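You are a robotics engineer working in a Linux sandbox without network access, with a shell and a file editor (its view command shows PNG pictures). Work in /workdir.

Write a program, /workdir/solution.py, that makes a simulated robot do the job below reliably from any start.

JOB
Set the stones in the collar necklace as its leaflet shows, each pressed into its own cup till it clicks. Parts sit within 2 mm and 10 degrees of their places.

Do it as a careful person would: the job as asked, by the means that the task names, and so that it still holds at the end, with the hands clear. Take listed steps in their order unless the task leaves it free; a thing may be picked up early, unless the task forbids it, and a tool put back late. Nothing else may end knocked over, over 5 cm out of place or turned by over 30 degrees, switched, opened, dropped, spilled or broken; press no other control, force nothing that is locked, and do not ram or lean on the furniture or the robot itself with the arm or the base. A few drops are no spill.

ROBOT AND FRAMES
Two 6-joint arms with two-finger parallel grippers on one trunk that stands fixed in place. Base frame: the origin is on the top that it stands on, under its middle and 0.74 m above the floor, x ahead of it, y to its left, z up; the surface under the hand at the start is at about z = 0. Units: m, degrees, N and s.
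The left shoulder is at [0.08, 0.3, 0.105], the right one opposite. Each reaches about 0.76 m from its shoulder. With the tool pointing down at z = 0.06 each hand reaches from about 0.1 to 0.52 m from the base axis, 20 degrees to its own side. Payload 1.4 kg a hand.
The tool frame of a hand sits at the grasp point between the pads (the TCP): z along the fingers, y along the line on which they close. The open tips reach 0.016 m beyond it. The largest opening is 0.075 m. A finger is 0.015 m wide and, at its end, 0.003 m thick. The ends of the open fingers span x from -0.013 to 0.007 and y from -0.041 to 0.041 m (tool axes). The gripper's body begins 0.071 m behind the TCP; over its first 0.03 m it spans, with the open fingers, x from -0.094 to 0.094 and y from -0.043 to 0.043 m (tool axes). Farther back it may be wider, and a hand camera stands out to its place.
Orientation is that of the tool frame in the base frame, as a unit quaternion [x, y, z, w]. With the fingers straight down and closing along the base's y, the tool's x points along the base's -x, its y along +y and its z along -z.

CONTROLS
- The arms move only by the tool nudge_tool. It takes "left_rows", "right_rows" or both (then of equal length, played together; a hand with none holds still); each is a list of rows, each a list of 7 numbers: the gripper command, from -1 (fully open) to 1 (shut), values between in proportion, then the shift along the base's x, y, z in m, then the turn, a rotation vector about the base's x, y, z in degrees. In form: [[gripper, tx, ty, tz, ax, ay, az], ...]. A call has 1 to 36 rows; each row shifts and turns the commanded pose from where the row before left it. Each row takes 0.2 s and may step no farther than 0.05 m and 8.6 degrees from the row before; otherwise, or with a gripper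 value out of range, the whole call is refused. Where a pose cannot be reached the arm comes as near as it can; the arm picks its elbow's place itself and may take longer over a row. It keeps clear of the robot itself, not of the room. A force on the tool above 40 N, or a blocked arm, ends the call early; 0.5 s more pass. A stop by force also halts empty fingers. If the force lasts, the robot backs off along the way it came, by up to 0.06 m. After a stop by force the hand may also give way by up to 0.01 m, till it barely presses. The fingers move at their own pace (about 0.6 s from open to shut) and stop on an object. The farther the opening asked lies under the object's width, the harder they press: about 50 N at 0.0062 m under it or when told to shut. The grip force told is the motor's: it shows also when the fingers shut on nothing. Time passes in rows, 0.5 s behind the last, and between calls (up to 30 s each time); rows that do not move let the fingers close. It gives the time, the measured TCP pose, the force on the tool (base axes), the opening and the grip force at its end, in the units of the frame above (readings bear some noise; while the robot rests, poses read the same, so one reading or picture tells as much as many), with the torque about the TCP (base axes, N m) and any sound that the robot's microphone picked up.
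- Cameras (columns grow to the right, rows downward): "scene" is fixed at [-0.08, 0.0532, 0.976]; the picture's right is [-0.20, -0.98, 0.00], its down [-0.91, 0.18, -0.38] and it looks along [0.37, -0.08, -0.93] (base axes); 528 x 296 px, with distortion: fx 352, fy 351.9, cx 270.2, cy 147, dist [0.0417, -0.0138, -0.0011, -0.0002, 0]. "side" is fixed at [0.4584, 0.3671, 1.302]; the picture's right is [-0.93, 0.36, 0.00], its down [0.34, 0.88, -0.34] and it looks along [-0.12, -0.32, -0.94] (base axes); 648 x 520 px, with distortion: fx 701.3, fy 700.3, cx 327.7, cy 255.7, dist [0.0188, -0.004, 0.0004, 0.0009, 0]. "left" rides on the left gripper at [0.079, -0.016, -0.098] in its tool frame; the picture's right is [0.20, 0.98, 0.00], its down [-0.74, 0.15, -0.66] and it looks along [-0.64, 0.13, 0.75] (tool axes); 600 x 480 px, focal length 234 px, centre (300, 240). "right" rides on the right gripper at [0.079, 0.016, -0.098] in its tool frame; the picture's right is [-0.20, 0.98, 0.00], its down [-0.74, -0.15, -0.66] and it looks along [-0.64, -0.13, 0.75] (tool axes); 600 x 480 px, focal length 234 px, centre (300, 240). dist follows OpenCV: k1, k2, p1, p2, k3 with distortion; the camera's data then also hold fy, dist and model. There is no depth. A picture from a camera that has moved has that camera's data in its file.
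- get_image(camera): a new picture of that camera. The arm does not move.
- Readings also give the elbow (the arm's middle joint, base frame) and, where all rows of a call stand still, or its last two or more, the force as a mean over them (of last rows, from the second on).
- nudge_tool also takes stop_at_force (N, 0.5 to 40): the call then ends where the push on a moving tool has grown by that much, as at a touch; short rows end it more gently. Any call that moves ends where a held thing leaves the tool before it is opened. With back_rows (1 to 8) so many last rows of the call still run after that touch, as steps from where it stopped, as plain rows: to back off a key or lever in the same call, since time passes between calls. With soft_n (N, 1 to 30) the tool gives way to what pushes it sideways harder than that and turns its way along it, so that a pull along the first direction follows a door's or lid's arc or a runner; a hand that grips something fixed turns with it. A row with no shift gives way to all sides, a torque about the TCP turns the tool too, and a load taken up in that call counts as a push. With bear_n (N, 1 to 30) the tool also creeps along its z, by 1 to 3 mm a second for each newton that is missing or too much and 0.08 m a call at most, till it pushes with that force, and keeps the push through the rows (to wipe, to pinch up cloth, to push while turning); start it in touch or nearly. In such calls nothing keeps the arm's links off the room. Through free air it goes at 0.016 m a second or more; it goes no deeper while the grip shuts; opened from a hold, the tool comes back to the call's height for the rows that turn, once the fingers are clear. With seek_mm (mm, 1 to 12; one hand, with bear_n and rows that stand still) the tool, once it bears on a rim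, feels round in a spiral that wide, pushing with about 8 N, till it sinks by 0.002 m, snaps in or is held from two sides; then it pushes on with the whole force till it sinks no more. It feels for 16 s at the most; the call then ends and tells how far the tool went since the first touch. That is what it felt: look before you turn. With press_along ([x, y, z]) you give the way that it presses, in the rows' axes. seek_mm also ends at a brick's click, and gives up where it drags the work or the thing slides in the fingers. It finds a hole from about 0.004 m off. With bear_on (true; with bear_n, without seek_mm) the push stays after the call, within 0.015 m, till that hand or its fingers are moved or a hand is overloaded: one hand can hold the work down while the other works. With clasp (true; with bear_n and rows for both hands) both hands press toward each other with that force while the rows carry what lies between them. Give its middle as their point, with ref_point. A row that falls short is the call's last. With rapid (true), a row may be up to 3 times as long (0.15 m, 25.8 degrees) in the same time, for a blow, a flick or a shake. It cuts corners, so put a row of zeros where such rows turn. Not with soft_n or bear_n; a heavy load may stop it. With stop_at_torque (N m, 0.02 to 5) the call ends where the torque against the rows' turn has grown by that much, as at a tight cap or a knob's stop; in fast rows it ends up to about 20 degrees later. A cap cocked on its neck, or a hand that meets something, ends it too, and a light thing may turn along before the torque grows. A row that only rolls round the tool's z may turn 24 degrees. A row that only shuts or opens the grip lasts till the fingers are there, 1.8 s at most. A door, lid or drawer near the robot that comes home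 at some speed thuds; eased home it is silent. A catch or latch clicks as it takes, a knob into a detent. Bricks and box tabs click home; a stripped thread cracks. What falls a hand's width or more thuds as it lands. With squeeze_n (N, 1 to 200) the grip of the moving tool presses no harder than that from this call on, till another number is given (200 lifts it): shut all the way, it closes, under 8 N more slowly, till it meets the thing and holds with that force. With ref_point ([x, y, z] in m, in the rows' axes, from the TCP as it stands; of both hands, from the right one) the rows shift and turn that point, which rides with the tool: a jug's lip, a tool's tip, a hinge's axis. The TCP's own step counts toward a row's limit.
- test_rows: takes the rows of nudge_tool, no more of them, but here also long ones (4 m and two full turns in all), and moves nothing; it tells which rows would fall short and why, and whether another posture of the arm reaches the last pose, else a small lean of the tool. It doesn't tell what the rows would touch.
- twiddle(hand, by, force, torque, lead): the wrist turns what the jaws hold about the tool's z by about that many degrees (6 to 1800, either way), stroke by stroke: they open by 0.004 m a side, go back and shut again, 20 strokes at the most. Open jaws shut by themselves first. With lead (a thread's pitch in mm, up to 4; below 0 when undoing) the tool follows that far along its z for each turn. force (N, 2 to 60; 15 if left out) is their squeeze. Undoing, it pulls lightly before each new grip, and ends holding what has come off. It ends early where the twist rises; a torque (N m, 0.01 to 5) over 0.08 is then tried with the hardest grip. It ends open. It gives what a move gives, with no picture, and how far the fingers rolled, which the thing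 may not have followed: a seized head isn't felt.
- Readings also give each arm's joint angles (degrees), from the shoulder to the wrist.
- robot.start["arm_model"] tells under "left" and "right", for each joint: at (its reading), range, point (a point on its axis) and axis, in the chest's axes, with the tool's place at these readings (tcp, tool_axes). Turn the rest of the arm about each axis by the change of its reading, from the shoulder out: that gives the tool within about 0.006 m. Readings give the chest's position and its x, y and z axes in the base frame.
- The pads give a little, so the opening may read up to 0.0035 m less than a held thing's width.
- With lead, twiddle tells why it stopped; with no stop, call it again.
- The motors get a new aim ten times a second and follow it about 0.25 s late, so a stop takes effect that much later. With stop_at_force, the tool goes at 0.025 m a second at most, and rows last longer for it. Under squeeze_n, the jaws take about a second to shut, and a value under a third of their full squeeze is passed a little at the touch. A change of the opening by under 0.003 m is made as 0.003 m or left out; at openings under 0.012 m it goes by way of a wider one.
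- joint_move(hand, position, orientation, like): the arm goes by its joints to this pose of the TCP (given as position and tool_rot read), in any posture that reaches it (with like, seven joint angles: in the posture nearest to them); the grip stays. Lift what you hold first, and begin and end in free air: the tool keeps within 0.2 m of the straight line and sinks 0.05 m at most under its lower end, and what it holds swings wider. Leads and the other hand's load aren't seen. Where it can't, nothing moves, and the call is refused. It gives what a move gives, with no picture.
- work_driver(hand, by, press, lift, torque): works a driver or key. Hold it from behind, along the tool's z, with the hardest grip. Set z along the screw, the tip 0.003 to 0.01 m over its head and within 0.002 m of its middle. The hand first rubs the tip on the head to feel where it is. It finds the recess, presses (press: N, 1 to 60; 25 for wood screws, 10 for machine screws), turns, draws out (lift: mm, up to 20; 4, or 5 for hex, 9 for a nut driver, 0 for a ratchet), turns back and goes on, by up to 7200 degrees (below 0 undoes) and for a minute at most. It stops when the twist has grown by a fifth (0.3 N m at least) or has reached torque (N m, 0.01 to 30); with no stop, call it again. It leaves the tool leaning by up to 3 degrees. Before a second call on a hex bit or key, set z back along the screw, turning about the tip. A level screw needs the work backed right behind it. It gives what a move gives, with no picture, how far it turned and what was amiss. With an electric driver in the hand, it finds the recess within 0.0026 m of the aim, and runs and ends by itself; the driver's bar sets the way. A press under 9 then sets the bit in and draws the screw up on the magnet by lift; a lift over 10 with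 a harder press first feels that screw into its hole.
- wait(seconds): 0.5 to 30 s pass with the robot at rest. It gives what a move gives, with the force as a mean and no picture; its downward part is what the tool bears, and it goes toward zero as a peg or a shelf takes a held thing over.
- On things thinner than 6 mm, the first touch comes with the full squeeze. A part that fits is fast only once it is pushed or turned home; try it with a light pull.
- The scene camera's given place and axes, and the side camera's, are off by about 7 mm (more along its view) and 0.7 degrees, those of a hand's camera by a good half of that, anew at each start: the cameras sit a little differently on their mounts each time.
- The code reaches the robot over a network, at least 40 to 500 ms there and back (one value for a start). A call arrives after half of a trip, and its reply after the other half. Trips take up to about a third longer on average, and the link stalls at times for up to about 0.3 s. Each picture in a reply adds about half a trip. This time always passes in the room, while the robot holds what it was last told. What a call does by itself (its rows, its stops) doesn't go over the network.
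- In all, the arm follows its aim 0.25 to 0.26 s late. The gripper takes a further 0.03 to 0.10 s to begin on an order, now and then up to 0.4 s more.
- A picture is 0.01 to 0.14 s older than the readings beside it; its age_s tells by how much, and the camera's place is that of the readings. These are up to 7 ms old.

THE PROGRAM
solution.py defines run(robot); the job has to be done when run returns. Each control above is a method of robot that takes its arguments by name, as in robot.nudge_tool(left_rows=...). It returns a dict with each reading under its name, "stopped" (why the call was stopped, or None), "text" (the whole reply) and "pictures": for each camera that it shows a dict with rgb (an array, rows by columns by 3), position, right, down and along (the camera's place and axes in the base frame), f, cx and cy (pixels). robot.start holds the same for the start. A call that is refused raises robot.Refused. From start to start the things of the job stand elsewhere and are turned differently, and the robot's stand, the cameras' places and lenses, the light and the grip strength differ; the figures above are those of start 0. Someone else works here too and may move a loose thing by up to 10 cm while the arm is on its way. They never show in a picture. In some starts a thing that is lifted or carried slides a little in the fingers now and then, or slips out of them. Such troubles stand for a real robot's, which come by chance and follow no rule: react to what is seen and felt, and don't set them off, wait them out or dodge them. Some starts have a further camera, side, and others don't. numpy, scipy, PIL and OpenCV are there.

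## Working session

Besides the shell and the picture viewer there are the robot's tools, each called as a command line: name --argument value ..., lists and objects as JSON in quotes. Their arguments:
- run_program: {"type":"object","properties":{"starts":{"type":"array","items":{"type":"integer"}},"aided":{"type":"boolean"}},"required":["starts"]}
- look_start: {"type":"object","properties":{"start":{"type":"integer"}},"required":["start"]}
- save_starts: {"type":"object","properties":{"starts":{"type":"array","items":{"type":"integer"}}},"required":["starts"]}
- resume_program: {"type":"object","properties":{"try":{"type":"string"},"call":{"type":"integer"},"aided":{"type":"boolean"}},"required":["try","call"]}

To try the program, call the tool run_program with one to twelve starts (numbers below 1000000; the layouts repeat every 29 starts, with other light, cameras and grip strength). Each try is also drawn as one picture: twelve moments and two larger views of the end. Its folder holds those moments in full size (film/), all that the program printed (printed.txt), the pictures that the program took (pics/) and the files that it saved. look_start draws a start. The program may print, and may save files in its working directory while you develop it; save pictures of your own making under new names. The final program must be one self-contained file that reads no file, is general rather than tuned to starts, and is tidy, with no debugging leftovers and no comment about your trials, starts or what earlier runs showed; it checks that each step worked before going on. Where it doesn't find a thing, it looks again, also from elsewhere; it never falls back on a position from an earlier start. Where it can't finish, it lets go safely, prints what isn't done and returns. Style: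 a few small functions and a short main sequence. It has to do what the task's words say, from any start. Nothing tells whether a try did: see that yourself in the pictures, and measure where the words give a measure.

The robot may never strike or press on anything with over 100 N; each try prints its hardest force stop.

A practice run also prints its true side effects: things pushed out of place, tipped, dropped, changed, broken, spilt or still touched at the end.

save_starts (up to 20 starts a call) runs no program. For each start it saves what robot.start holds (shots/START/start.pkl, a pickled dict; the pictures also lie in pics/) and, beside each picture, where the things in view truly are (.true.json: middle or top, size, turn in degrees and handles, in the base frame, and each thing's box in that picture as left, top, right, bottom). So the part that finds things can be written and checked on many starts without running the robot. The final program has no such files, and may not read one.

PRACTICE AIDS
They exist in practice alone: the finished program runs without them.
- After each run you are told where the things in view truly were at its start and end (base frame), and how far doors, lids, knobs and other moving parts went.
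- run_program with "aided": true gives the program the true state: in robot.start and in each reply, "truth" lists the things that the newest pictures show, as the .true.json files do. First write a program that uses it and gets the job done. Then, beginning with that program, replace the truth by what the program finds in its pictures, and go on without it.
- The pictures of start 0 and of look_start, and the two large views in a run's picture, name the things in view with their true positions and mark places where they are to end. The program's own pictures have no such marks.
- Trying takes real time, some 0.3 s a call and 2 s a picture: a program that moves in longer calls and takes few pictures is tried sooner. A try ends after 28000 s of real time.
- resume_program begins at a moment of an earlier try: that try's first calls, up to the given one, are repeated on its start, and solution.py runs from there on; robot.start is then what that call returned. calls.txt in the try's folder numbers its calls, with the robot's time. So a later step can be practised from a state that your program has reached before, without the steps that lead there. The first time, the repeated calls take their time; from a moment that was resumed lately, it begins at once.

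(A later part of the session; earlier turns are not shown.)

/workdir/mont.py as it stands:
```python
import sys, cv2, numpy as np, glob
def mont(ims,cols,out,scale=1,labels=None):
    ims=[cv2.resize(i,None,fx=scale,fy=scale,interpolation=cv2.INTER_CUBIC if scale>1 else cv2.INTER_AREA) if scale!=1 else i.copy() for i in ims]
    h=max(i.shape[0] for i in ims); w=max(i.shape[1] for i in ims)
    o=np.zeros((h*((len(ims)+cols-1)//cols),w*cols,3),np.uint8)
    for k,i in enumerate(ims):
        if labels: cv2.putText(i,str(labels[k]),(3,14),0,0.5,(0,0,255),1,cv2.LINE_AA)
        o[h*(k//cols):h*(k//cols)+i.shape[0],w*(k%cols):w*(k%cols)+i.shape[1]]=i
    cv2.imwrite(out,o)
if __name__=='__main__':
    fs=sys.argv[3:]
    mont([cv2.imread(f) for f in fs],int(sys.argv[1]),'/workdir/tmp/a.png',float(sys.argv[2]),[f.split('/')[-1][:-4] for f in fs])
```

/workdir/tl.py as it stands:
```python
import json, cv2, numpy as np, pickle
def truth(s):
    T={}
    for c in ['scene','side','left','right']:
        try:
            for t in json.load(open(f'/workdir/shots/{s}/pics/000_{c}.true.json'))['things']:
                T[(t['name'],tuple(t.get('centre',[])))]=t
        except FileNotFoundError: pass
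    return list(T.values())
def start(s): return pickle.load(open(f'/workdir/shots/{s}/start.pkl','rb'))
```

```bash
cd /workdir && cat hand.py xdev.py
```

```text
from survey import *

# ---------------------------------------------------------------- a hand

STICTION = np.radians([0.2, 0.7, 0.6, 0.4, 0.5, 0.4])
TUCKED = np.radians([0, 0, 90, 80, 90, 0])
PARKED = np.radians([-45, -15, 100, 80, 90, 0])
WIDEST = 0.075
RANDOM = np.random.default_rng(0)


class View:
    """A hand camera's picture with the poses that go with it."""

    def __init__(self, rgb, tool, mount, hidden, agreeing):
        self.light, self.tint = tints(rgb)
        self.white = np.percentile(self.light[::4, ::4], 90)
        self.tool, self.camera, self.hidden, self.agreeing = tool, tool @ mount, hidden, agreeing
        self.doubt = 0.5 + 1.2 * np.exp(-agreeing / 50)      # pixels


class Hand:
    def __init__(self, robot, side, board, stones):
        self.robot, self.side, self.reply, self.stones = robot, side, robot.start, stones
        self.chain = Chain(robot.start, side)
        self.aim = self.q = self.chain.first
        self.opening, self.snaps = WIDEST, 0
        self.held = None      # a stone whose pose is in the tool frame
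        self.forget(board)

    def forget(self, board):
        """Begins to learn anew where the hand is, from the board's rough pose."""
        start = self.robot.start
        mount = inv(read_pose(start, self.side)) @ picture_pose(start['pictures'][self.side])
        self.calibration, self.knows_fingers = Calibration(self.chain, board, mount), False

    def learn_fingers(self):
        """Finds the camera's place on the hand, from the fingers against the table."""
        for heading in (22, 50, -10, 80):
            if not self.knows_fingers and self.travel(self.around_foot(0.2, 68, 0.09, heading, -5)):
                seen = []
                for opening in (0.03, WIDEST):
                    self.set_opening(opening)
                    seen.append(self.calibration.see_fingers(self.picture().mean(2, dtype=np.float32), self.width()))
                self.knows_fingers = all(seen)

    def listen(self, reply):
        self.snaps += any(sound in str(reply.get('heard')) for sound in ('snap', 'click'))
        return reply

    def call(self, name, **arguments):
        self.reply = self.listen(getattr(self.robot, name)(**arguments))
        self.q = self.chain.solve(read_pose(self.reply, self.side))

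    def width(self):
        return self.reply[self.side + '_grip_width']

    def holding(self):
        """Whether fingers told to shut have stopped on something."""
        return self.width() > 10 * MM

    def pose(self, q=None):
        return self.calibration.tool(self.q if q is None else q, self.calibration.x)

    def joints(self, target):
        return self.calibration.joints(target)

    def board(self):
        return inv(self.calibration.base(self.calibration.x))

    def collar(self):
        return self.calibration.collar(self.calibration.x)

    def reach(self, place):
        return length((place - apply(inv(self.board()), self.chain.points[0]))[..., :2])

    def clearance(self, points, but=None):
        """How far each point is from all that is known, but for one stone."""
        if len(points) > 500 and points.ndim > 2:
            return np.concatenate([self.clearance(part, but) for part in np.array_split(points, 2)])
        distances = np.minimum(ground_distance(points, RIM_Z), fixture_distance(points, self.board()))
        low = points[..., 2] < 0.07
        for stone in self.stones:
            if stone is not but:
                distances[low] = np.minimum(distances[low], post_distance(points[low], *stone.post()))
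        return distances

    def room(self, poses):
        """The room to spare around the hand and its load at each of these poses."""
        load = self.held.corners()[::3] if self.held else HAND[:0]
        skin = np.r_[HAND + max(self.opening, self.width()) * HAND_SPREAD, load]
        return (self.clearance(apply(poses, skin)) - np.r_[HAND_ROOM, [2 * MM] * len(load)]).min(-1)

    def effort(self, poses, openings, but=None):
        """How awkward it is to work at each pose, for want of room or of joint travel; endless where it can't be."""
        q, effort = self.joints(poses), np.full(len(poses), np.inf)
        margin = np.minimum(self.chain.margin(q), self.chain.margin(self.joints(moved(poses, 0.03 * UP))))
        fit = margin > 2.5
        points = apply(poses[fit], HAND + np.broadcast_to(openings, len(poses))[fit, None, None] * HAND_SPREAD)
        room = (self.clearance(points, but) - HAND_ROOM).min(-1)
        shoulder = apply(inv(self.board()), self.chain.links(q[fit])[1][:, 1])
        crowding = np.exp((0.05 - length((points - shoulder[:, None])[..., :2]).min(-1)) / 0.01)
        stretch = np.exp((q[fit, 2] - np.radians(25)) / -0.3)
        effort[fit] = np.where(room > 0, 4 * np.exp(-room / (2 * MM)) + 4 * np.exp(-margin[fit] / 8)
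                               + 8 * crowding + 4 * stretch, np.inf)
        return effort

    def rows(self, path, rest=0):
        poses = self.chain.pose(np.array([self.aim, *path]))
        steps = [gap(b, a) for a, b in zip(poses, poses[1:])] + [np.zeros(6)] * rest
        grip = float(np.clip(1 - 2 * self.opening / WIDEST, -1, 1))
        return [[grip, *step[:3].tolist(), *np.degrees(step[3:]).tolist()] for step in steps]

    def play(self, path, rest=0, **options):
        """Runs through joint postures, a row each. Tells whether all of them ran."""
        rows = self.rows(path, rest)
        for k in range(0, len(rows), 36):
            self.call('nudge_tool', **{self.side + '_rows': rows[k:k + 36]}, **options)
            if self.reply['stopped']:
                self.anchor(self.q)
                return False
        self.aim = path[-1] if len(path) else self.aim
        return True

    def anchor(self, q):
        """Sets the command to a posture close by, wherever a stop or a push has left it."""
        pose = self.chain.pose(q)
        try:
            self.call('joint_move', hand=self.side, position=pose[:3, 3].tolist(), like=self.reply[self.side + '_joint angles'],
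                      orientation=Rotation.from_matrix(pose[:3, :3]).as_quat().tolist())
            self.aim = q
        except self.robot.Refused:
            self.aim = self.q

    def allowed(self, path):
        """Whether the robot finds this path clear of itself."""
        tcp = self.chain.pose(np.array(path))[:, :3, 3]
        if length((tcp[:, None] - ARM_FEET)[..., :2]).min() > 0.26 and length(tcp[:, :2]).min() > 0.2:
            return True
        rows = self.rows([path[k] for k in np.unique(np.linspace(0, len(path) - 1, 36).astype(int))])
        return 'fall short' not in self.robot.test_rows(**{self.side + '_rows': rows})['text']

    def between(self, a, b, step=0.03):
        """Postures evenly spaced from a to b."""
        poses = self.chain.pose(np.linspace(a, b, 7))
        steps = np.array([gap(p, o) for o, p in zip(poses, poses[1:])])
        count = 6 * max(length(steps[:, :3]).max() / step, np.degrees(length(steps[:, 3:]).max()) / 7.5)
        return list(np.linspace(a, b, int(count) + 2)[1:])

    def route(self, q, beyond=()):
        """Postures that lead to q through free air, or None. The postures beyond have to be allowed too."""
        if self.chain.margin(np.array([q, *beyond])).min() < 1:
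            return None
        spare = min(self.room(self.pose(np.array([self.aim, q]))).min(), 0.012) - 2 * MM
        for share in (0, 0.1, 0.2, 0.35, 0.6, 1):
            stops = [end + share * (TUCKED - end) * [0, 1, 1, 1, 1, 0] for end in (self.aim, q)]
            stops = [self.aim, *stops, q] if share else stops
            path = sum((self.between(a, b) for a, b in zip(stops, stops[1:])), [])
            if self.room(self.pose(np.array(path))).min() > spare and self.allowed([*path, *beyond]):
                return path
        return None

    def travel(self, target):
        """Goes to a pose in free air. Tells whether it got there."""
        path = self.route(self.joints(target)) if self.room(target) > 0 else None
        return path is not None and self.play(path, rest=3)

    def choose(self, targets, ways_in, costs):
        """The cheapest target that has a route to where its way in begins: its index and that route."""
        postures, costs = self.joints(targets), costs + RANDOM.uniform(0, 0.5, len(costs))
        for _ in range(20):
            if not np.isfinite(costs).any():
                break
            k = np.argmin(costs)
            path = self.route(self.joints(moved(targets[k], -ways_in[k])), [postures[k]])
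            if path is not None:
                return k, path
            costs[length(postures - postures[k]) < 0.2] = np.inf
        return None, None

    def line(self, target, step=8 * MM):
        """Postures along the straight way to a pose nearby, as far as they can be reached."""
        start = self.pose(self.aim)
        way = gap(target, start)
        shares = np.linspace(0, 1, int(max(length(way[:3]) / step, length(way[3:]) / 0.1)) + 2)[1:, None]
        path = self.joints(moved(start, shares * way[:3], shares * way[3:]))
        return list(path[np.cumprod(self.chain.margin(path) > 0.3) > 0])

    def shift(self, by, rest=0):
        return self.play(self.line(moved(self.pose(self.aim), by)), rest)

    def shiver(self, path, sizes):
        """The path with a swing about it: as that dies, the sticking joints end near the middle of their friction."""
        levers = self.chain.slopes(path[-1]) * STICTION[:, None] * [1, 1, 2]
        signs = min(((1, 1, a, b, c, 1) for a in (1, -1) for b in (1, -1) for c in (1, -1)),
                    key=lambda s: length(s @ levers))
        low, high = self.chain.limits.T
        return [np.clip(q + STICTION * signs * size * (-1) ** k, low + 0.01, high - 0.01)
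                for k, (q, size) in enumerate(zip(path, sizes))]

    def ease_to(self, target):
        path = [self.aim, *self.line(target)]
        return self.play(path[1:-1] + self.shiver(path[-1:] * 15, np.linspace(2.2, 0, 15)), rest=1)

    def settle(self, target, tolerance, tries=5):
        """Comes to rest at a pose nearby, checked by eye. Gives the last view, or None where it was stopped."""
        goal = target
        for gain in (0.8, 0.6, 0.5, 0.4, 0.4)[:tries]:
            if not self.ease_to(goal):
                return None
            view = self.look()
            error = gap(target, view.tool)
            if length(error[:3] / tolerance) < 1:
                break
            goal = moved(goal, gain * error[:3], 0.5 * gain * error[3:])
        return view

    def picture(self):
        picture = self.listen(self.robot.get_image(camera=self.side))['pictures'][self.side]
        self.q = self.chain.solve(picture_pose(picture) @ inv(self.calibration.nominal_mount))
        return picture['rgb']

    def look(self, touching=False):
        rgb, c = self.picture(), self.calibration
        hidden = hand_mask(c.mount(c.x), self.width())
        solids = [stone.corners() for stone in self.stones]
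        solids += [apply(self.pose(), self.held.corners())] if self.held else []
        camera = c.camera(self.q, c.x)
        solids = [solid for solid in solids if apply(inv(camera), solid)[:, 2].min() > 0.02]
        x, agreeing = c.see_kit(rgb.mean(2, dtype=np.float32), hidden | covered(camera, solids, 3), self.q, touching)
        return View(rgb, c.tool(self.q, x), c.mount(x), hidden, agreeing)

    def look_around(self, place, count, earlier=()):
        """Close views of a place from different sides."""
        offset, yaw, tilt = combinations(range(7), np.arange(0, 360, 24), [-30, -5, 15, 32])
        poses = pointing(place + at_height(0.045 * (offset > 0)[:, None] * circle(60 * offset), 0.045), yaw, tilt)
        mount, postures = self.calibration.mount(self.calibration.x), self.joints(poses)
        sights, self.opening = (poses @ mount)[:, :3, 3] - place, WIDEST
        shown = in_view(hand_mask(mount, self.opening, 30), project(poses @ mount, [place])[:, 0], 50)
        usable = shown & (self.chain.margin(postures) > 3)
        usable[usable] = self.room(poses[usable]) > 6 * MM
        views = []
        for _ in range(25):
            if len(views) == count or not usable.any():
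                break
            novelty = np.min([angle(sights, view.camera[:3, 3] - place) for view in [*earlier, *views]]
                             + [np.full(len(poses), 60)], 0)
            worth = novelty - 300 * length(sights) - 0.12 * np.degrees(np.abs(postures - self.aim).max(1))
            k = np.argmax(np.where(usable, worth, -np.inf))
            if self.travel(poses[k]):
                views.append(self.look())
            usable &= length(postures - postures[k]) > 0.4
        return views

    def around_foot(self, reach, bearing, height, heading, tilt):
        """A pose given from the arm's foot, with angles counted toward the other arm."""
        inward = -1 if self.side == 'left' else 1
        place = np.r_[self.chain.points[0, :2] + reach * circle(inward * bearing), height]
        return inv(self.board()) @ pointing(place, inward * (bearing + heading), tilt)

    def set_opening(self, opening, rest=4):
        self.opening = opening
        return self.play([], rest)

    def park(self):
        path = self.route(PARKED) if np.abs(self.aim - PARKED).max() > 0.01 else []
        return path is not None and self.play(path)
"dev harness: logs what the job does against the truth (aided runs)"
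import pickle, time, glob, json, os, sys, functools, traceback
import job as J, hand as HM
from job import *
np.set_printoptions(linewidth=200,suppress=True,precision=1)
def boards(): return {int(k):np.array(v) for k,v in json.load(open('/workdir/tmp/boards.json')).items()}
def true_place(t,s): return np.array(t['centre'])-boards()[int(s)%29]
S=dict(depth=0,truth=None,pic=0,stack=[],t=0,file=None,views=None,b=None,heard=[],ncall=0)
def say(*a):
    if S['file']: print(f"{S['t']:6.0f} #{S['ncall']:<4d} "+'  '*len(S['stack'])+' '.join(str(x) for x in a),file=S['file'],flush=True)
class Spy:
    def __init__(s,r): s.r=r; s.start=r.start; s.Refused=r.Refused
    def __getattr__(s,n):
        f=getattr(s.r,n)
        def g(**k):
            S['ncall']+=1
            try: r=f(**k)
            except s.Refused as e: say('REFUSED',n,str(e)[:200]); raise
            S['t']=r.get('time_s',S['t']); S['last']=r
            if n=='get_image': S['pic']+=1; S['truth']=r.get('truth') or S['truth']; S['rgb']=list(r['pictures'].values())[0]['rgb']
            if n=='test_rows':
                if 'fall short' in r['text']: say('oracle no',r['text'][r['text'].find('('):][:70])
            else:
                if r.get('stopped'): say('STOPPED',r['stopped'][:170])
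                if r.get('heard'): say('HEARD',r['heard'])
                if 'fell short' in r['text'] or 'fall short' in r['text']: say('SHORT',r['text'][:200])
            if 'bear_n' in k:
                side='left' if 'left_rows' in k else 'right'; say('bear',k['bear_n'],r.get(side+'_mean force'),r[side+'_position'])
            return r
        return g
def mm(v): return (np.asarray(v)*1000).round(1)
def vs(colour,pose):
    p=apply(pose,[4.7*MM*(CUT[colour]=='drop'),0,7.4*MM]); out=f'{colour} {mm(p)} tilt {angle(pose[:3,2],UP):.0f} yaw {np.degrees(np.arctan2(pose[1,0],pose[0,0])):.0f}'
    T=[t for t in S['truth'] or [] if t['name'].startswith(colour) and 'stone' in t['name']]
    if T:
        t=min(T,key=lambda t:length(np.array(t['centre'])-S['b']-p)); out+=f" | true{mm(np.array(t['centre'])-S['b']-p).round()} tilt {t['tilt']} yaw {t['yaw']:.0f}"
    return out
def wrap(owner,name,before=None,after=None):
    f=getattr(owner,name)
    @functools.wraps(f)
    def g(*a,**k):
        if before: say(name,before(*a,**k))
        S['stack'].append(name); t0=time.process_time()
        try: r=f(*a,**k)
        finally: S['stack'].pop()
        if after: say(name+':',after(r,*a,**k))
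        return r
    setattr(owner,name,g)
def dump(kind,**d):
    if S['views']: pickle.dump(dict(kind=kind,**d),S['views']); S['views'].flush()
def install():
    look=Hand.look
    def look2(self,*a,**k):
        v=look(self,*a,**k); v.id=S['pic']
        dump('view',id=v.id,call=S['ncall'],side=self.side,tool=v.tool,camera=v.camera,agreeing=v.agreeing,width=self.width(),stack=list(S['stack']),truth=S['truth'],q=self.q,aim=self.aim,x=self.calibration.x.copy(),board=self.board(),
             held=self.held and (self.held.colour,self.held.pose.copy()),stones=[(s.colour,s.pose.copy()) for s in self.stones],force=self.reply[self.side+'_wrist_force'],b=S['b'])
        S['view']=v
        if k.get('touching'): say('touch',v.id,v.agreeing,'base',mm((v.tool@self.held.pose)[:3,3]),'F',self.reply[self.side+'_wrist_force'],vs(self.held.colour,v.tool@self.held.pose))
        if 'settle' in S['stack']: say('look',v.id,v.agreeing,'err',mm(gap(S['target'],v.tool)[:3]),np.degrees(gap(S['target'],v.tool)[3:]).round(1),'lag',np.degrees(self.aim-self.q).round(1))
        return v
    Hand.look=look2
    settle=Hand.settle
    def settle2(self,target,*a,**k): S['target']=target; return settle(self,target,*a,**k)
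    Hand.settle=settle2; wrap(Hand,'settle')
    def fitted(r,colour,place,views,*a,**k):
        dump('fit',colour=colour,place=place,views=[v.id for v in views],pose=r[0],score=r[1],lead=r[2],truth=S['truth'],b=S['b'],stack=list(S['stack']))
        return f'{[(v.id,v.agreeing) for v in views]} score {r[1]:.2f} lead {r[2]:.2f} match {colour_match(colour,r[0],views):.2f} '+vs(colour,r[0])
    wrap(J,'fit_stone',None,fitted)
    wrap(J,'inspect',None,lambda r,h,s,*a,**k:f'{h.side} {r}')
    wrap(J,'still_there',None,lambda r,s,v:f'{r} {v.id} {v.agreeing} '+vs(s.colour,s.pose))
    def planned(r,h,s,c,*a):
        if not r: return 'NONE'
        T=s.pose@r[0]; return f"reach {h.reach(s.middle()):.2f} slant {angle(T[:3,2],-UP):.0f} lean {np.degrees(np.arcsin(T[2,1])):.0f} w {r[1]*1e3:.1f} tip {mm(apply(r[0],TIP*UP))} q {np.degrees(h.joints(T)).round()}"
    wrap(J,'plan_grasp',None,planned)
    wrap(J,'pick',None,lambda r,h,*a:f'{r} width {h.width()} '+(f'held {mm(h.held.middle())}' if h.held else ''))
    def held(r,h,v):
        dump('hold',view=v.id,colour=h.held.colour,pose=v.tool@h.held.pose)
        return f'{r} {v.id} {v.agreeing} held {mm(h.held.middle())} axis {h.held.pose[:3,2].round(2).tolist()} F {h.reply[h.side+"_wrist_force"]} base {mm((v.tool@h.held.pose)[:3,3])} '+vs(h.held.colour,v.tool@h.held.pose)
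    wrap(J,'check_hold',None,held)
    wrap(J,'insert',lambda h,c:f'cup {mm(c.place)} collar {mm(h.collar()[:2,3])}',lambda r,*a:r)
    wrap(J,'put_down',lambda *a:'')
    so=Hand.set_opening
    def so2(self,o,*a,**k):
        r=so(self,o,*a,**k)
        if o==0: say('shut',self.width())
        return r
    Hand.set_opening=so2
    sf=Calibration.see_fingers
    def sf2(*a):
        r=sf(*a)
        if not r: say('FINGERS NOT SEEN')
        return r
    Calibration.see_fingers=sf2
    wrap(Job,'calibrate',None,lambda r,j,h:f'{h.side} {[v.agreeing for v in r]}')
    wrap(J,'let_go',None,lambda r,h:f'{r.colour} {mm(r.middle())} tilt {r.tilt():.0f} slant {angle(h.pose()[:3,2],-UP):.0f}')
    wrap(J,'press',None,None)
    wrap(J,'seat',None,lambda r,h,c:f'{r} '+('SET' if c.stone else 'NOT SET'))
    wrap(Job,'survey',lambda j:'',lambda r,j:'\n'+'\n'.join('            '+vs(s.colour,s.pose) for s in j.stones))
    wrap(Job,'advance',lambda j,s,c,d:f'======== {c.colour} {mm(c.place[:2])} {d} from {s.colour} {mm(s.middle())}',lambda r,*a:r)
def harness(robot,run):
    S['file']=open('log.txt','w'); S['views']=open('views.pkl','wb'); S['truth']=robot.start.get('truth')
    p=find_board(list(robot.start['pictures'].values()))[:3,3]; S['b']=np.array([round((p[0]-.31)/.05)*.05+.31,round((p[1]+.02)/.05)*.05-.02,0])
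    import re; m=re.search(r'start(\d+)',os.getcwd())
    if m: S['b']=boards()[int(m[1])%29]
    install(); t0=time.time()
    try: run(Spy(robot))
    except Exception: say(traceback.format_exc()); print(traceback.format_exc()[-600:])
    print(f"real {time.time()-t0:.0f}s cpu {time.process_time():.0f}s sim {S['t']:.0f}s calls {S['ncall']} pics {S['pic']}")
def load(n,s):
    d=glob.glob(f'/workdir/runs/{n:03d}_start{s}')[0]; f=open(d+'/views.pkl','rb'); out=[]
    while True:
        try: out.append(pickle.load(f))
        except Exception: break
    pics=sorted(glob.glob(d+'/pics/*.png'),key=lambda p:int(os.path.basename(p).split('_')[0])); pics=[p for p in pics if int(os.path.basename(p).split('_')[0])>0]
    V={e['id']:e for e in out if e['kind']=='view'}
    for e in V.values(): e['path']=pics[e['id']-1] if e['id']<=len(pics) else None
    return V,[e for e in out if e['kind']!='view']
def view(e):
    rgb=cv2.imread(e['path'])[...,::-1].copy(); mount=inv(e['tool'])@e['camera']
    v=View(rgb,e['tool'],mount,hand_mask(mount,e['width']),e['agreeing']); v.rgb=rgb; v.id=e['id']; return v
def overlay(v,cut,pose,half=30,z=3,gain=True):
    c=project(v.camera,apply(pose,[MIDDLE[cut]]))[0]
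    im=cv2.resize(cv2.getRectSubPix(v.rgb,(2*half,2*half),tuple(map(float,c)))[...,::-1],None,fx=z,fy=z,interpolation=cv2.INTER_CUBIC)
    im=np.clip(im*min(3,230/np.percentile(im,97)),0,255).astype(np.uint8).copy()
    pts,n=outlines(cut,pose[None],v.camera); px=(project(v.camera,pts[0])-c)*z+half*z-0.5
    for p,ok in zip(px,unhidden(v,pts[0])): cv2.circle(im,tuple((p*16).astype(int).tolist()),14,(0,255,255) if ok else (0,0,255),-1,cv2.LINE_AA,4)
    return im
```

```bash
cd /workdir && cat job.py
```

```text
from hand import *
import copy

# ---------------------------------------------------------------- ways to hold a stone

TIP = FINGER[0, 0, 2]
GAP = 4 * MM           # between an open finger and the stone
SEAT_Z = 14.3 * MM     # a stone's base before it is pressed home
# Directions in the stone's plane along which the fingers can close, and how unsure each is.
CLOSINGS = dict(round=dict.fromkeys(range(0, 180, 15), 0),
                square={**dict.fromkeys(range(0, 180, 15), 16), 30: 10, 60: 10, 120: 10, 150: 10, 45: 0, 135: 0},
                oval={**dict.fromkeys(range(0, 180, 15), 14), 75: 8, 105: 8, 0: 5, 90: 0},
                drop={**dict.fromkeys(range(60, 121, 15), 1), 90: 0, 45: 6, 135: 6, 30: 11, 150: 11})
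NARROWEST = dict(round=16 * MM, square=17 * MM, oval=21.5 * MM, drop=18.6 * MM)
SYMMETRY = dict(round=15, square=90, oval=180, drop=360)
TILT_COST = [0, 20, 35, 50, 90, 105, 115, 180], [0, 3, 10, 26, 30, 36, 48, 60]      # a stone rights itself from up to 40 degrees
SPOTS = np.c_[tuple(combinations(np.arange(-0.1, 0.09, 0.02), np.r_[-0.22:-0.12:0.02, 0.14:0.23:0.02], [MAT_Z]))]


def grasps(stone):
    """Tool poses in the stone's frame that grip it from above, its width in each, and how unsure each is."""
    up, found = stone.pose[2, :3], []
    spin = np.degrees(np.arctan2(up[1], up[0])) * (stone.cut == 'round')
    closings = [(np.r_[circle(a + spin), 0], UP, 5.4 * MM * UP, flaw) for a, flaw in CLOSINGS[stone.cut].items()]
    for across, along, centre, flaw in closings + [(UP, np.array([1, 0, 0]), MIDDLE[stone.cut], 14)]:
        extent = (SHAPE[stone.cut] - centre) @ across
        centre = centre + across * (extent.max() + extent.min()) / 2
        side, turn, aside, depth = combinations([1, -1], np.arange(0, 360, 5), [-3, 0, 3], [-1.5, 0, 2, 4, 6])
        y, z = side[:, None] * across, circle(turn) @ [along, np.cross(along, across)]
        holds = frame(np.stack([np.cross(y, z), y, z], -1), centre) @ frame(p=np.c_[aside, 0 * side, depth] * MM - TIP * UP)
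        x, _, z = apply(inv(holds), centre + np.linspace(-5, 5, 21)[:, None] * MM * along).T - TIP * UP[:, None, None]
        touched = (np.clip(np.min([-z, 6.2 * MM - x, x + 5.4 * MM - 0.89 * z], 0) / MM, 0, 1)).sum(0) / 2      # mm
        good = (touched > 2.8) & (holds[:, :3, 2] @ up < -0.6) & ((depth >= 2) | (along is UP))
        found.append((holds[good], np.full(good.sum(), np.ptp(extent)),
                      flaw + 5 * np.exp((2.8 - touched[good]) / 1.5) + 0.1 * np.abs(aside[good])))
    return [np.concatenate(part) for part in zip(*found)]


def rightings(cut, holds, openings):
    """Ways to set a held stone down nearer upright: for each hold, tool poses over level ground and their costs."""
    axis = holds[:, 2, :3]
    amounts = np.minimum(np.arange(0, 61, 2.5), angle(axis, -UP)[:, None])
    turns = rot(np.radians(amounts)[..., None] * unit(np.cross(axis, -UP))[:, None])
    poses = pointing(np.zeros(3), np.zeros(())) @ frame(turns)
    stones, up = poses @ inv(holds)[:, None], np.swapaxes(poses[..., 2, :3], 1, 2)
    lowest = (SHAPE[cut] @ np.swapaxes(stones[..., 2, :3], 1, 2)).min(1) + stones[..., 2, 3]
    skin = (HAND + openings[:, None, None] * HAND_SPREAD) @ up - HAND_ROOM[:, None]
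    height = np.maximum(-lowest, 1.2 * MM - skin.min(1))
    middle, fall = turned(stones[..., :3, :3], MIDDLE[cut]) + stones[..., :3, 3], (height + lowest) / MM
    costs = np.interp(angle(stones[..., :3, 2], UP), *TILT_COST) + 0.8 * (height + middle[..., 2]) / MM + 0.03 * amounts
    return moved(poses, middle * [-1, -1, 0] + height[..., None] * UP), np.where(fall < 6, costs, np.inf)


def slant_cost(poses):
    return (angle(poses[..., :3, 2], -UP) / 15) ** 2


class Cup:
    def __init__(self, colour, distance, bearing):
        self.colour, self.place, self.stone = colour, np.r_[cup_place(distance, bearing), SEAT_Z], None
        self.seats = frame(spun(np.arange(0, 360, SYMMETRY[CUT[colour]])), self.place)

    def effort(self, hand, holds, openings, above=0.0):
        """For each hold and each seat, how awkward it is to put the stone in."""
        poses = moved((hand.collar() @ self.seats @ holds[:, None]).reshape(-1, 4, 4), above * UP)
        costs = hand.effort(poses, np.repeat(openings, len(self.seats))) + 2 * slant_cost(poses)
        return costs.reshape(-1, len(self.seats))


# ---------------------------------------------------------------- handling one stone

def inspect(hand, stone):
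    """Finds the stone's pose from close by. Tells whether it was there."""
    views = []
    for count in (3, 2):
        views += hand.look_around(stone.middle(), count, views)
        if not views:
            return False
        pose, score, lead = fit_stone(stone.colour, stone.middle(), views, 12 * MM)
        if lead > 0.05 and score > 0.35:
            break
    if score < 0.28 or colour_match(stone.colour, pose, views) < 0.3:
        return False
    stone.pose = pose
    return True


def still_there(stone, view):
    """Tells whether the view shows the stone where it should be, and takes up a small difference."""
    view = copy.copy(view)
    view.doubt = 0.3
    poses, scores = align(stone.colour, stone.pose[None], [view], ([1.5 * MM, 1.5 * MM, 0.3 * MM], 0.01))
    if scores[0] < 0.15 or colour_match(stone.colour, poses[0], [view]) < 0.25:
        return False
    stone.pose = poses[0]
    return True


def rate_grasps(hand, stone, cup):
    """The holds open to this hand, the stone's width in each, and their costs with what has to follow."""
    holds, widths, flaws = grasps(stone)
    targets, openings = stone.pose @ holds, widths + 2 * GAP
    costs = flaws + hand.effort(targets, openings, stone) + 0.3 * slant_cost(targets) + 8 * np.abs(targets[:, 2, 1])
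    best = np.argsort(costs)[:min(np.isfinite(costs).sum(), 3000)]
    onward = 20 + np.minimum(rightings(stone.cut, holds[best], openings[best])[1].min(1), 200)
    if cup and stone.tilt() < 10:
        some = np.flatnonzero(flaws[best] < 8)[:2400 // len(cup.seats)]
        hand.stones.remove(stone)
        onward[some] = np.minimum(onward[some], cup.effort(hand, holds[best[some]], openings[best[some]]).min(1))
        hand.stones.append(stone)
    return holds[best], widths[best], costs[best] + onward


def plan_grasp(hand, stone, cup, daring):
    """A good hold that the hand can get to, the stone's width there and the route; or None. Daring widens the choice."""
    holds, widths, costs = rate_grasps(hand, stone, cup)
    targets, hand.opening = stone.pose @ holds, NARROWEST[stone.cut] + 2 * GAP
    k, path = hand.choose(targets, 0.03 * targets[:, :3, 2], costs + daring * np.sin(holds[:, :3, 1] @ RANDOM.normal(0, 2, 3)))
    return None if path is None else (holds[k], widths[k], path)


def pick(hand, stone, hold, width, path):
    """Grips the stone and lifts it. Tells whether the hand has it."""
    hand.opening = width + 2 * GAP
    if not hand.play(path, rest=3) or not still_there(stone, hand.look()):
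        return False
    view = hand.settle(stone.pose @ hold, 1.5 * MM)
    if view and hand.set_opening(0, rest=5) and hand.holding() and hand.width() < width + 2 * MM:
        hand.held = Stone(stone.colour, inv(hold))
        hand.held.pose[:3, 3] += (apply(inv(view.tool), stone.middle()) - hand.held.middle()) * [1, 0, 1]
        hand.stones.remove(stone)
        hand.shift(0.035 * UP, rest=3)
        return True
    hand.set_opening(width + 2 * GAP)
    hand.shift(-0.035 * hand.pose()[:3, 2])
    return False


def check_hold(hand, view):
    """Finds how the stone lies between the fingers, where it may have slid. Tells whether it is still there."""
    held, view = hand.held, copy.copy(view)
    view.doubt = 0.2
    aside, down, turn = combinations([0, -2.5, 2.5], [0, 2.5, 5], [0, -20, 20])
    slides = frame(rot(np.radians(turn)[:, None] * [0, 1, 0]), held.middle() + np.c_[aside, 0 * down, down] * MM)
    poses = view.tool @ slides @ frame(p=-held.middle()) @ held.pose
    spread = np.array([1, 0.3, 0.6]) * MM, [0.015, 0.04, 0.015 if held.cut in ('round', 'square') else 0.04]
    poses, scores = align(held.colour, poses, [view], spread, view.tool[:3, :3])
    best = np.argmax(scores - 0.04 * (aside != 0) - 0.03 * (down != 0) - 0.08 * (turn != 0))
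    held.pose = inv(view.tool) @ poses[best]
    return hand.holding() and colour_match(held.colour, poses[best], [view]) > 0.2


def let_go(hand):
    """Opens the fingers a little and draws them back. Gives the stone as it was let go."""
    stone, hand.held = hand.held, None
    stone.pose = hand.pose() @ stone.pose
    hand.set_opening(hand.width() + 2 * GAP + MM)
    hand.shift(-0.02 * hand.pose()[:3, 2] + 0.015 * UP, rest=2)
    hand.stones.append(stone)
    return stone


def put_down(hand, hands):
    """Sets the held stone on a free spot that is handy for the hands, as upright as it can. Tells whether it had it still."""
    check_hold(hand, hand.look())
    opening = hand.width() + 2 * GAP + MM
    poses, costs = (part[0] for part in rightings(hand.held.cut, inv(hand.held.pose)[None], np.array([opening])))
    free = np.min([length((SPOTS - stone.middle())[:, :2]) for stone in hand.stones] + [np.ones(len(SPOTS))], 0)
    worth = (8 * np.exp((0.03 - free) / 0.015) + 10 * length(SPOTS - hand.pose()[:3, 3]) + 1e3 * (free < 0.028)
             + sum(((one.reach(SPOTS) - 0.3) / 0.06) ** 2 for one in hands))
    ways = np.unique(np.minimum(costs, 500).round(2), return_index=True)[1][:16:2]
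    spot, way, yaw = combinations(np.argsort(worth)[:12], ways, np.arange(0, 360, 20))
    targets = frame(spun(yaw), SPOTS[spot] + MM * UP) @ poses[way]
    costs = hand.effort(targets, opening) + worth[spot] + np.minimum(costs[way], 500)
    k, path = hand.choose(targets, np.broadcast_to(-0.03 * UP, (len(targets), 3)), costs)
    if path is not None and hand.play(path):
        hand.settle(targets[k], np.array([4, 4, 1.2]) * MM, tries=2)
    elif hand.holding():
        hand.shift(-min(hand.clearance(apply(hand.pose(), hand.held.corners())).min(), hand.room(hand.pose()) + MM) * UP, rest=3)
    return hand.holding() and bool(let_go(hand))


def insert(hand, cup):
    """Lowers the held stone into its cup. Tells whether it went in."""
    hold, opening = inv(hand.held.pose), hand.width() + 2 * GAP
    costs = cup.effort(hand, hold[None], [opening], 1.5 * MM)[0]
    k, path = hand.choose(hand.collar() @ cup.seats @ hold, np.tile(-0.025 * UP, (len(costs), 1)),
                          np.where(costs < 30, costs, np.inf))
    if path is None or not hand.play(path, rest=3) or not check_hold(hand, hand.look()):
        return False
    for _ in range(3):
        hold = inv(hand.held.pose)
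        if not np.isfinite(cup.effort(hand, hold[None], [opening], 2 * MM)[0, k]):
            return False
        view = hand.settle(moved(hand.collar() @ cup.seats[k] @ hold, 5.5 * MM * UP), np.array([0.7, 0.7, 2]) * MM)
        above = hand.aim
        if not view or not hand.holding():
            return False
        path = np.linspace(above, hand.joints(moved(hand.pose(above), -16 * MM * UP)), 15)[[*range(15), 14, 14, 14, 14]]
        hand.play(hand.shiver(path, np.r_[[1.2] * 15, 0.9, 0.6, 0.3, 0]), rest=1)
        view = hand.look(touching=True)
        height = (view.tool @ hand.held.pose)[2, 3]
        if height < (SEAT_Z + RIM_Z) / 2 + 0.3 * MM:
            hand.shift(8 * MM * UP)
            return hand.holding()
        sight = view.camera[:3, 3] - cup.place      # it stands on the rim, which tells how far off along this line it is
        hand.held.pose[:3, 3] += 0.7 * (RIM_Z - height) / sight[2] * sight @ view.tool[:3, :3]
        if not hand.play(hand.line(moved(hand.pose(above), 12 * MM * UP)), rest=3) or not check_hold(hand, hand.look()):
            return False
    return False


def press(hand, stone):
    """Presses on the stone with shut fingertips, harder and harder, till it clicks."""
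    top = np.r_[stone.middle()[:2], stone.corners()[:, 2].max()]
    yaw, tilt = combinations(np.arange(0, 360, 15), [0, -10, 10, 20, 30])
    targets = pointing(top, yaw, tilt) @ frame(p=-np.c_[(0.4 + 4.5 * np.sign(tilt)) * MM, 0 * tilt, TIP + 0 * tilt])
    costs = hand.effort(targets, 0.0, stone) + 3 * slant_cost(targets)
    costs += 0.02 * np.degrees(np.nan_to_num(np.abs(hand.joints(targets) - hand.aim).max(1)))
    hand.opening, snaps = 0, hand.snaps
    k, path = hand.choose(targets, np.tile(-0.02 * UP, (len(costs), 1)), costs)
    if path is None or not hand.play(path, rest=3) or not hand.settle(moved(targets[k], 4 * MM * UP), 1.5 * MM):
        return
    above = hand.joints(moved(hand.pose(hand.aim), 8 * MM * UP))
    for force in (8, 15, 22, 30, 30):
        if not hand.play([], rest=12, bear_n=force, press_along=[0, 0, -1]) or hand.snaps > snaps:
            break
    hand.anchor(above)
    hand.shift(0.025 * UP)


def seat(hand, cup):
    """Puts the held stone in the cup and presses it home. Tells whether it has left the hand that way."""
    snaps = hand.snaps
    if not insert(hand, cup):
        return False
    stone, seats = let_go(hand), hand.collar() @ cup.seats
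    stone.pose = seats[np.argmin(angle(seats[:, :3, 0], stone.pose[:3, 0]))]
    if hand.snaps == snaps:
        press(hand, stone)
    cup.stone = stone if hand.snaps > snaps else None
    return True


# ---------------------------------------------------------------- the job

SURVEY = np.array([(0.3, 48, 0.1, 90, -25), (0.41, 40, 0.09, 90, -15), (0.4, 15, 0.09, 90, -15), (0.28, 22, 0.1, 90, -25),
                   (0.27, -5, 0.11, 90, -25), (0.3, 10, 0.11, -90, -25), (0.3, 40, 0.1, -90, -25), (0.25, 68, 0.1, -90, -25)])
OVER_COLLAR = np.array([(-0.05, 0.04, 0.1, -60, 10), (0, 0.03, 0.08, 10, 15), (-0.02, 0, 0.08, -110, 25), (-0.03, 0, 0.1, -70, 15)])


class Stuck(Exception):
    pass


class Job:
    def __init__(self, robot):
        self.robot, self.stones, self.doubted, self.surveys = robot, [], [], 0
        board = find_board(list(robot.start['pictures'].values()))
        self.hands = [Hand(robot, side, board, self.stones) for side in ('left', 'right')]
        self.cups = [Cup(*cup) for step in LEAFLET for cup in step]

    def use(self, hand):
        """Clears the other arm out of this one's way."""
        return all(other.park() for other in self.hands if other is not hand)

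    def calibrate(self, hand):
        """Teaches the hand where it truly is, from its fingers and the collar. Gives its views of the collar."""
        side = 1 if hand.side == 'left' else -1
        for again in range(4):
            if again and hand.park():
                fixed = [camera for camera in ('scene', 'side') if camera in self.robot.start['pictures']]
                hand.forget(find_board([self.robot.get_image(camera=camera)['pictures'][camera] for camera in fixed]))
            hand.learn_fingers()
            hand.opening = WIDEST
            poses = OVER_COLLAR * [1, side, 1, side, 1] + again * RANDOM.uniform(-1, 1, OVER_COLLAR.shape) * [0.01, 0.01, 0, 9, 2]
            views = [hand.look() for pose in poses if hand.travel(pointing(pose[:3], *pose[3:]))]
            if hand.knows_fingers and sum(view.agreeing > 100 for view in views) >= 2:
                return views
        raise Stuck('the collar is not to be found')

    def survey(self):
        """Looks over the table with both hands, each time from other places, and lists the loose stones anew."""
        views = []
        for hand in self.hands:
            self.use(hand)
            views += self.calibrate(hand)
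            for pose in SURVEY + bool(self.surveys) * RANDOM.uniform(-1, 1, SURVEY.shape) * [0.02, 8, 0, 20, 4]:
                views += [hand.look()] if hand.travel(hand.around_foot(*pose)) else []
        self.surveys += 1
        self.stones[:] = [cup.stone for cup in self.cups if cup.stone]
        for colour in sorted(CUT, key='white'.__eq__):
            count = sum(cup.colour == colour and not cup.stone for cup in self.cups)
            taken = [stone.middle() for stone in self.stones]
            self.stones += find_stones(colour, count, views, hand.board(), taken, self.doubted) if count else []

    def next_stone(self, cup):
        """A loose stone that lies in the cup's way, else the nearest one for it, else None."""
        loose = [stone for stone in self.stones if all(stone is not other.stone for other in self.cups)]
        wanted = [stone for stone in loose if stone.colour == cup.colour or length((stone.middle() - cup.place)[:2]) < 0.04]
        return min(wanted, key=lambda stone: length(stone.middle() - cup.place), default=None)

    def hands_for(self, stone, cup):
        """The hands that reach the stone, the better first."""
        hands = [hand for hand in self.hands if hand.reach(stone.middle()) < 0.66]
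        return sorted(hands, key=lambda hand: rate_grasps(hand, stone, cup)[2].min(initial=500) + 10 * hand.reach(stone.middle()))

    def advance(self, stone, cup, daring):
        """Sets the stone in the cup, or else lays it down to be gripped anew. Tells whether it is known where it is."""
        goal = cup if stone.colour == cup.colour else None
        for hand in self.hands_for(stone, goal)[::-1 if daring % 3 == 2 else 1]:
            if not self.use(hand):
                continue
            hand.anchor(hand.aim)
            if not inspect(hand, stone):
                break
            plan = plan_grasp(hand, stone, goal, daring)
            if plan and pick(hand, stone, *plan):
                as_planned = goal and stone.tilt() < 10 and abs(plan[1] - 1.5 * MM - hand.width()) < 1.5 * MM
                next_hand = min(self.hands, key=lambda other: other.reach(cup.place))
                kept = as_planned and seat(hand, cup) or hand.holding() and put_down(hand, [hand, next_hand])
                hand.held = None
                return kept
            if plan:
                break
        self.doubted.append(stone.middle())
        return False

    def fill(self, cup):
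        """Works at a cup till its stone has clicked in. Tells whether it has."""
        for attempt in range(14):
            stone = self.next_stone(cup)
            known = stone and self.advance(stone, cup, max(attempt - 3, 0))
            if cup.stone:
                break
            if not known or attempt % 5 == 4:
                self.survey()
        return bool(cup.stone)


def run(robot):
    job = Job(robot)
    job.survey()
    for cup in job.cups:
        job.fill(cup)
    for hand in job.hands:
        hand.park()
    for cup in job.cups:
        if not cup.stone:
            print(f'Not done: the {cup.colour} stone at {(cup.place[:2] / MM).round()} mm is not set.')
```

```bash
cd /workdir && cat tmp/sm.py && ls runs | tail -20 && cat tmp/pl.py tmp/vv.py && tail -60 runs/019_start*/log.txt
```

```text
"one line per advance"
import sys,re,glob
run=int(sys.argv[1])
for s in sys.argv[2].split(','):
    L=open(f'/workdir/runs/{run:03d}_start{s}/log.txt').read().split('\n'); out=[]; cur=None
    for l in L:
        if 'advance ====' in l:
            m=re.search(r'^\s*(\d+) #(\d+).*==== (\w+) \[(.*?)\] (\d+) from (\w+)',l); cur=[f'#{m[2]} {m[6][:2]}']; out.append(cur)
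        elif re.search(r'#\d+\s+survey $',l): cur=['SURVEY']; out.append(cur)
        elif cur is None: continue
        elif 'fit_stone:' in l:
            m=re.search(r'tilt (\d+) yaw.*true\[(.*?)\] tilt (\d+)',l)
            if m:
                e=max(abs(float(x)) for x in m[2].split())
                cur.append(f't{m[1]}' + (f'(true{m[3]})' if abs(int(m[1])-int(m[3]))>12 else '')+(f'(e{e:.0f})' if e>2 else ''))
        elif 'inspect:' in l: cur.append(l.split('inspect: ')[1][0].upper()+('' if 'True' in l else '-lost'))
        elif 'plan_grasp: NONE' in l: cur.append('noplan')
        elif 'still_there: False' in l: cur.append('moved')
        elif 'pick: False' in l: cur.append('nopick')
        elif 'STOPPED' in l: cur.append('SLIP' if 'left the tool' in l else 'STOP')
        elif ' touch ' in l: cur.append('z'+re.search(r'base \[\s*\S+\s+\S+\s+(\S+?)\s*\]',l)[1])
        elif 'insert: False' in l: cur.append('noins')
        elif re.search(r'put_down $',l): cur.append('put')
        elif ' bear ' in l: cur.append('b'+l.split('bear ')[1].split()[0])
        elif 'seat: True' in l: cur.append('NOTSET' if 'NOT SET' in l else 'SET')
        elif 'check_hold: False' in l: cur.append('nohold')
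    print('==',s); print(' | '.join(re.sub(r'(b\d+ )+(b\d+)',r'\2',' '.join(c)) for c in out))
013_start4
014_start14
014_start17
014_start2
014_start23
014_start26
014_start28
015_start12
015_start2
016_start2
017_start31
017_start32
017_start33
017_start36
017_start41
017_start45
017_start51
017_start57
018_start31
019_start31
import sys; sys.path.insert(0,'/workdir')
from job import *
import time, json
from tl import truth,start
np.set_printoptions(linewidth=200,suppress=True,precision=1)
B={int(k):np.array(v) for k,v in json.load(open('/workdir/tmp/boards.json')).items()}
class Mock:
    Refused=RuntimeError
    def __init__(s,st): s.start=st
    def test_rows(s,**k): return dict(text='ok')
def mk(t,s):
    c=t['name'].split()[0]; cut=CUT[c]; p=np.array(t['centre'])-B[s]
    spin=dict(round=0,square=45,oval=90,drop=60)[cut] if 10<t['tilt']<170 else 0
    R=Rotation.from_euler('ZYZ',[t['yaw'],t['tilt'],spin],degrees=True).as_matrix()
    if 10<t['tilt']<60:
        ex=np.abs(p[:2])-BOARD_HALF; k=np.argmax(ex); R=Rotation.from_euler('ZYZ',[np.degrees(np.arctan2(*(np.eye(2)[k]*np.sign(p[k]))[::-1])),t['tilt'],spin],degrees=True).as_matrix()
    T=frame(R,p)@frame(p=-MIDDLE[cut])
    if not 10<t['tilt']<60: T[2,3]+=ground_height(p)-apply(T,SHAPE[cut])[:,2].min()
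    return Stone(c,T)
for s in map(int,sys.argv[1].split(',')):
    st=start(s); job=Job(Mock(st))
    for h in job.hands:
        h.calibration.nominal_base=inv(frame(p=B[s])); h.aim=h.q=PARKED
    job.stones+=[mk(t,s) for t in truth(s) if 'stone' in t['name']]
    out=[]
    for cup in job.cups:
        stone=job.next_stone(cup); t0=time.time(); res='NONE'
        for h in job.hands_for(stone,cup):
            plan=plan_grasp(h,stone,cup,0)
            if plan:
                hold,w,path=plan; T=stone.pose@hold
                job.stones.remove(stone)
                ce=cup.effort(h,hold[None],[w+2*GAP]).min(); P,c=rightings(stone.cut,hold[None],np.array([w+2*GAP])); k=c[0].argmin()
                job.stones.append(stone)
                res=f"{h.side[0]} r{h.reach(stone.middle()):.2f} sl{angle(T[:3,2],-UP):.0f} ln{np.degrees(np.arcsin(T[2,1])):.0f} w{w*1e3:.0f} tip{apply(hold,TIP*UP)[2]*1e3:.1f} e{h.effort(T[None],w+2*GAP,stone)[0]:.0f} "+(f'cup{ce:.0f}' if stone.tilt()<10 else f'->{angle((P[0,k]@inv(hold))[:3,2],UP):.0f}')
                break
        if len(sys.argv)>2 or stone.tilt()>10 or 'inf' in res or 'NONE' in res: out.append(f'{cup.colour[:2]}{stone.tilt():.0f} {res} {time.time()-t0:.1f}s')
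        stone.pose=cup.seats[0]; cup.stone=stone
    print(s,' | '.join(out))
import resource; print('maxrss MB',resource.getrusage(resource.RUSAGE_SELF).ru_maxrss//1024)
import sys; sys.path.insert(0,'/workdir')
from xdev import *
from mont import mont
V,E=load(int(sys.argv[1]),int(sys.argv[2])); ids=[int(a) for a in sys.argv[3].split(',')]
crop=len(sys.argv)>4
ims=[cv2.imread(V[i]['path']) for i in ids]
if crop: ims=[cv2.resize(i[130:330,200:420],None,fx=2,fy=2,interpolation=cv2.INTER_CUBIC) for i in ims]
mont(ims,3 if not crop else 4,'tmp/a.png',1 if crop else 0.8,ids)tail: cannot open 'runs/019_start*/log.txt' for reading: No such file or directory
```

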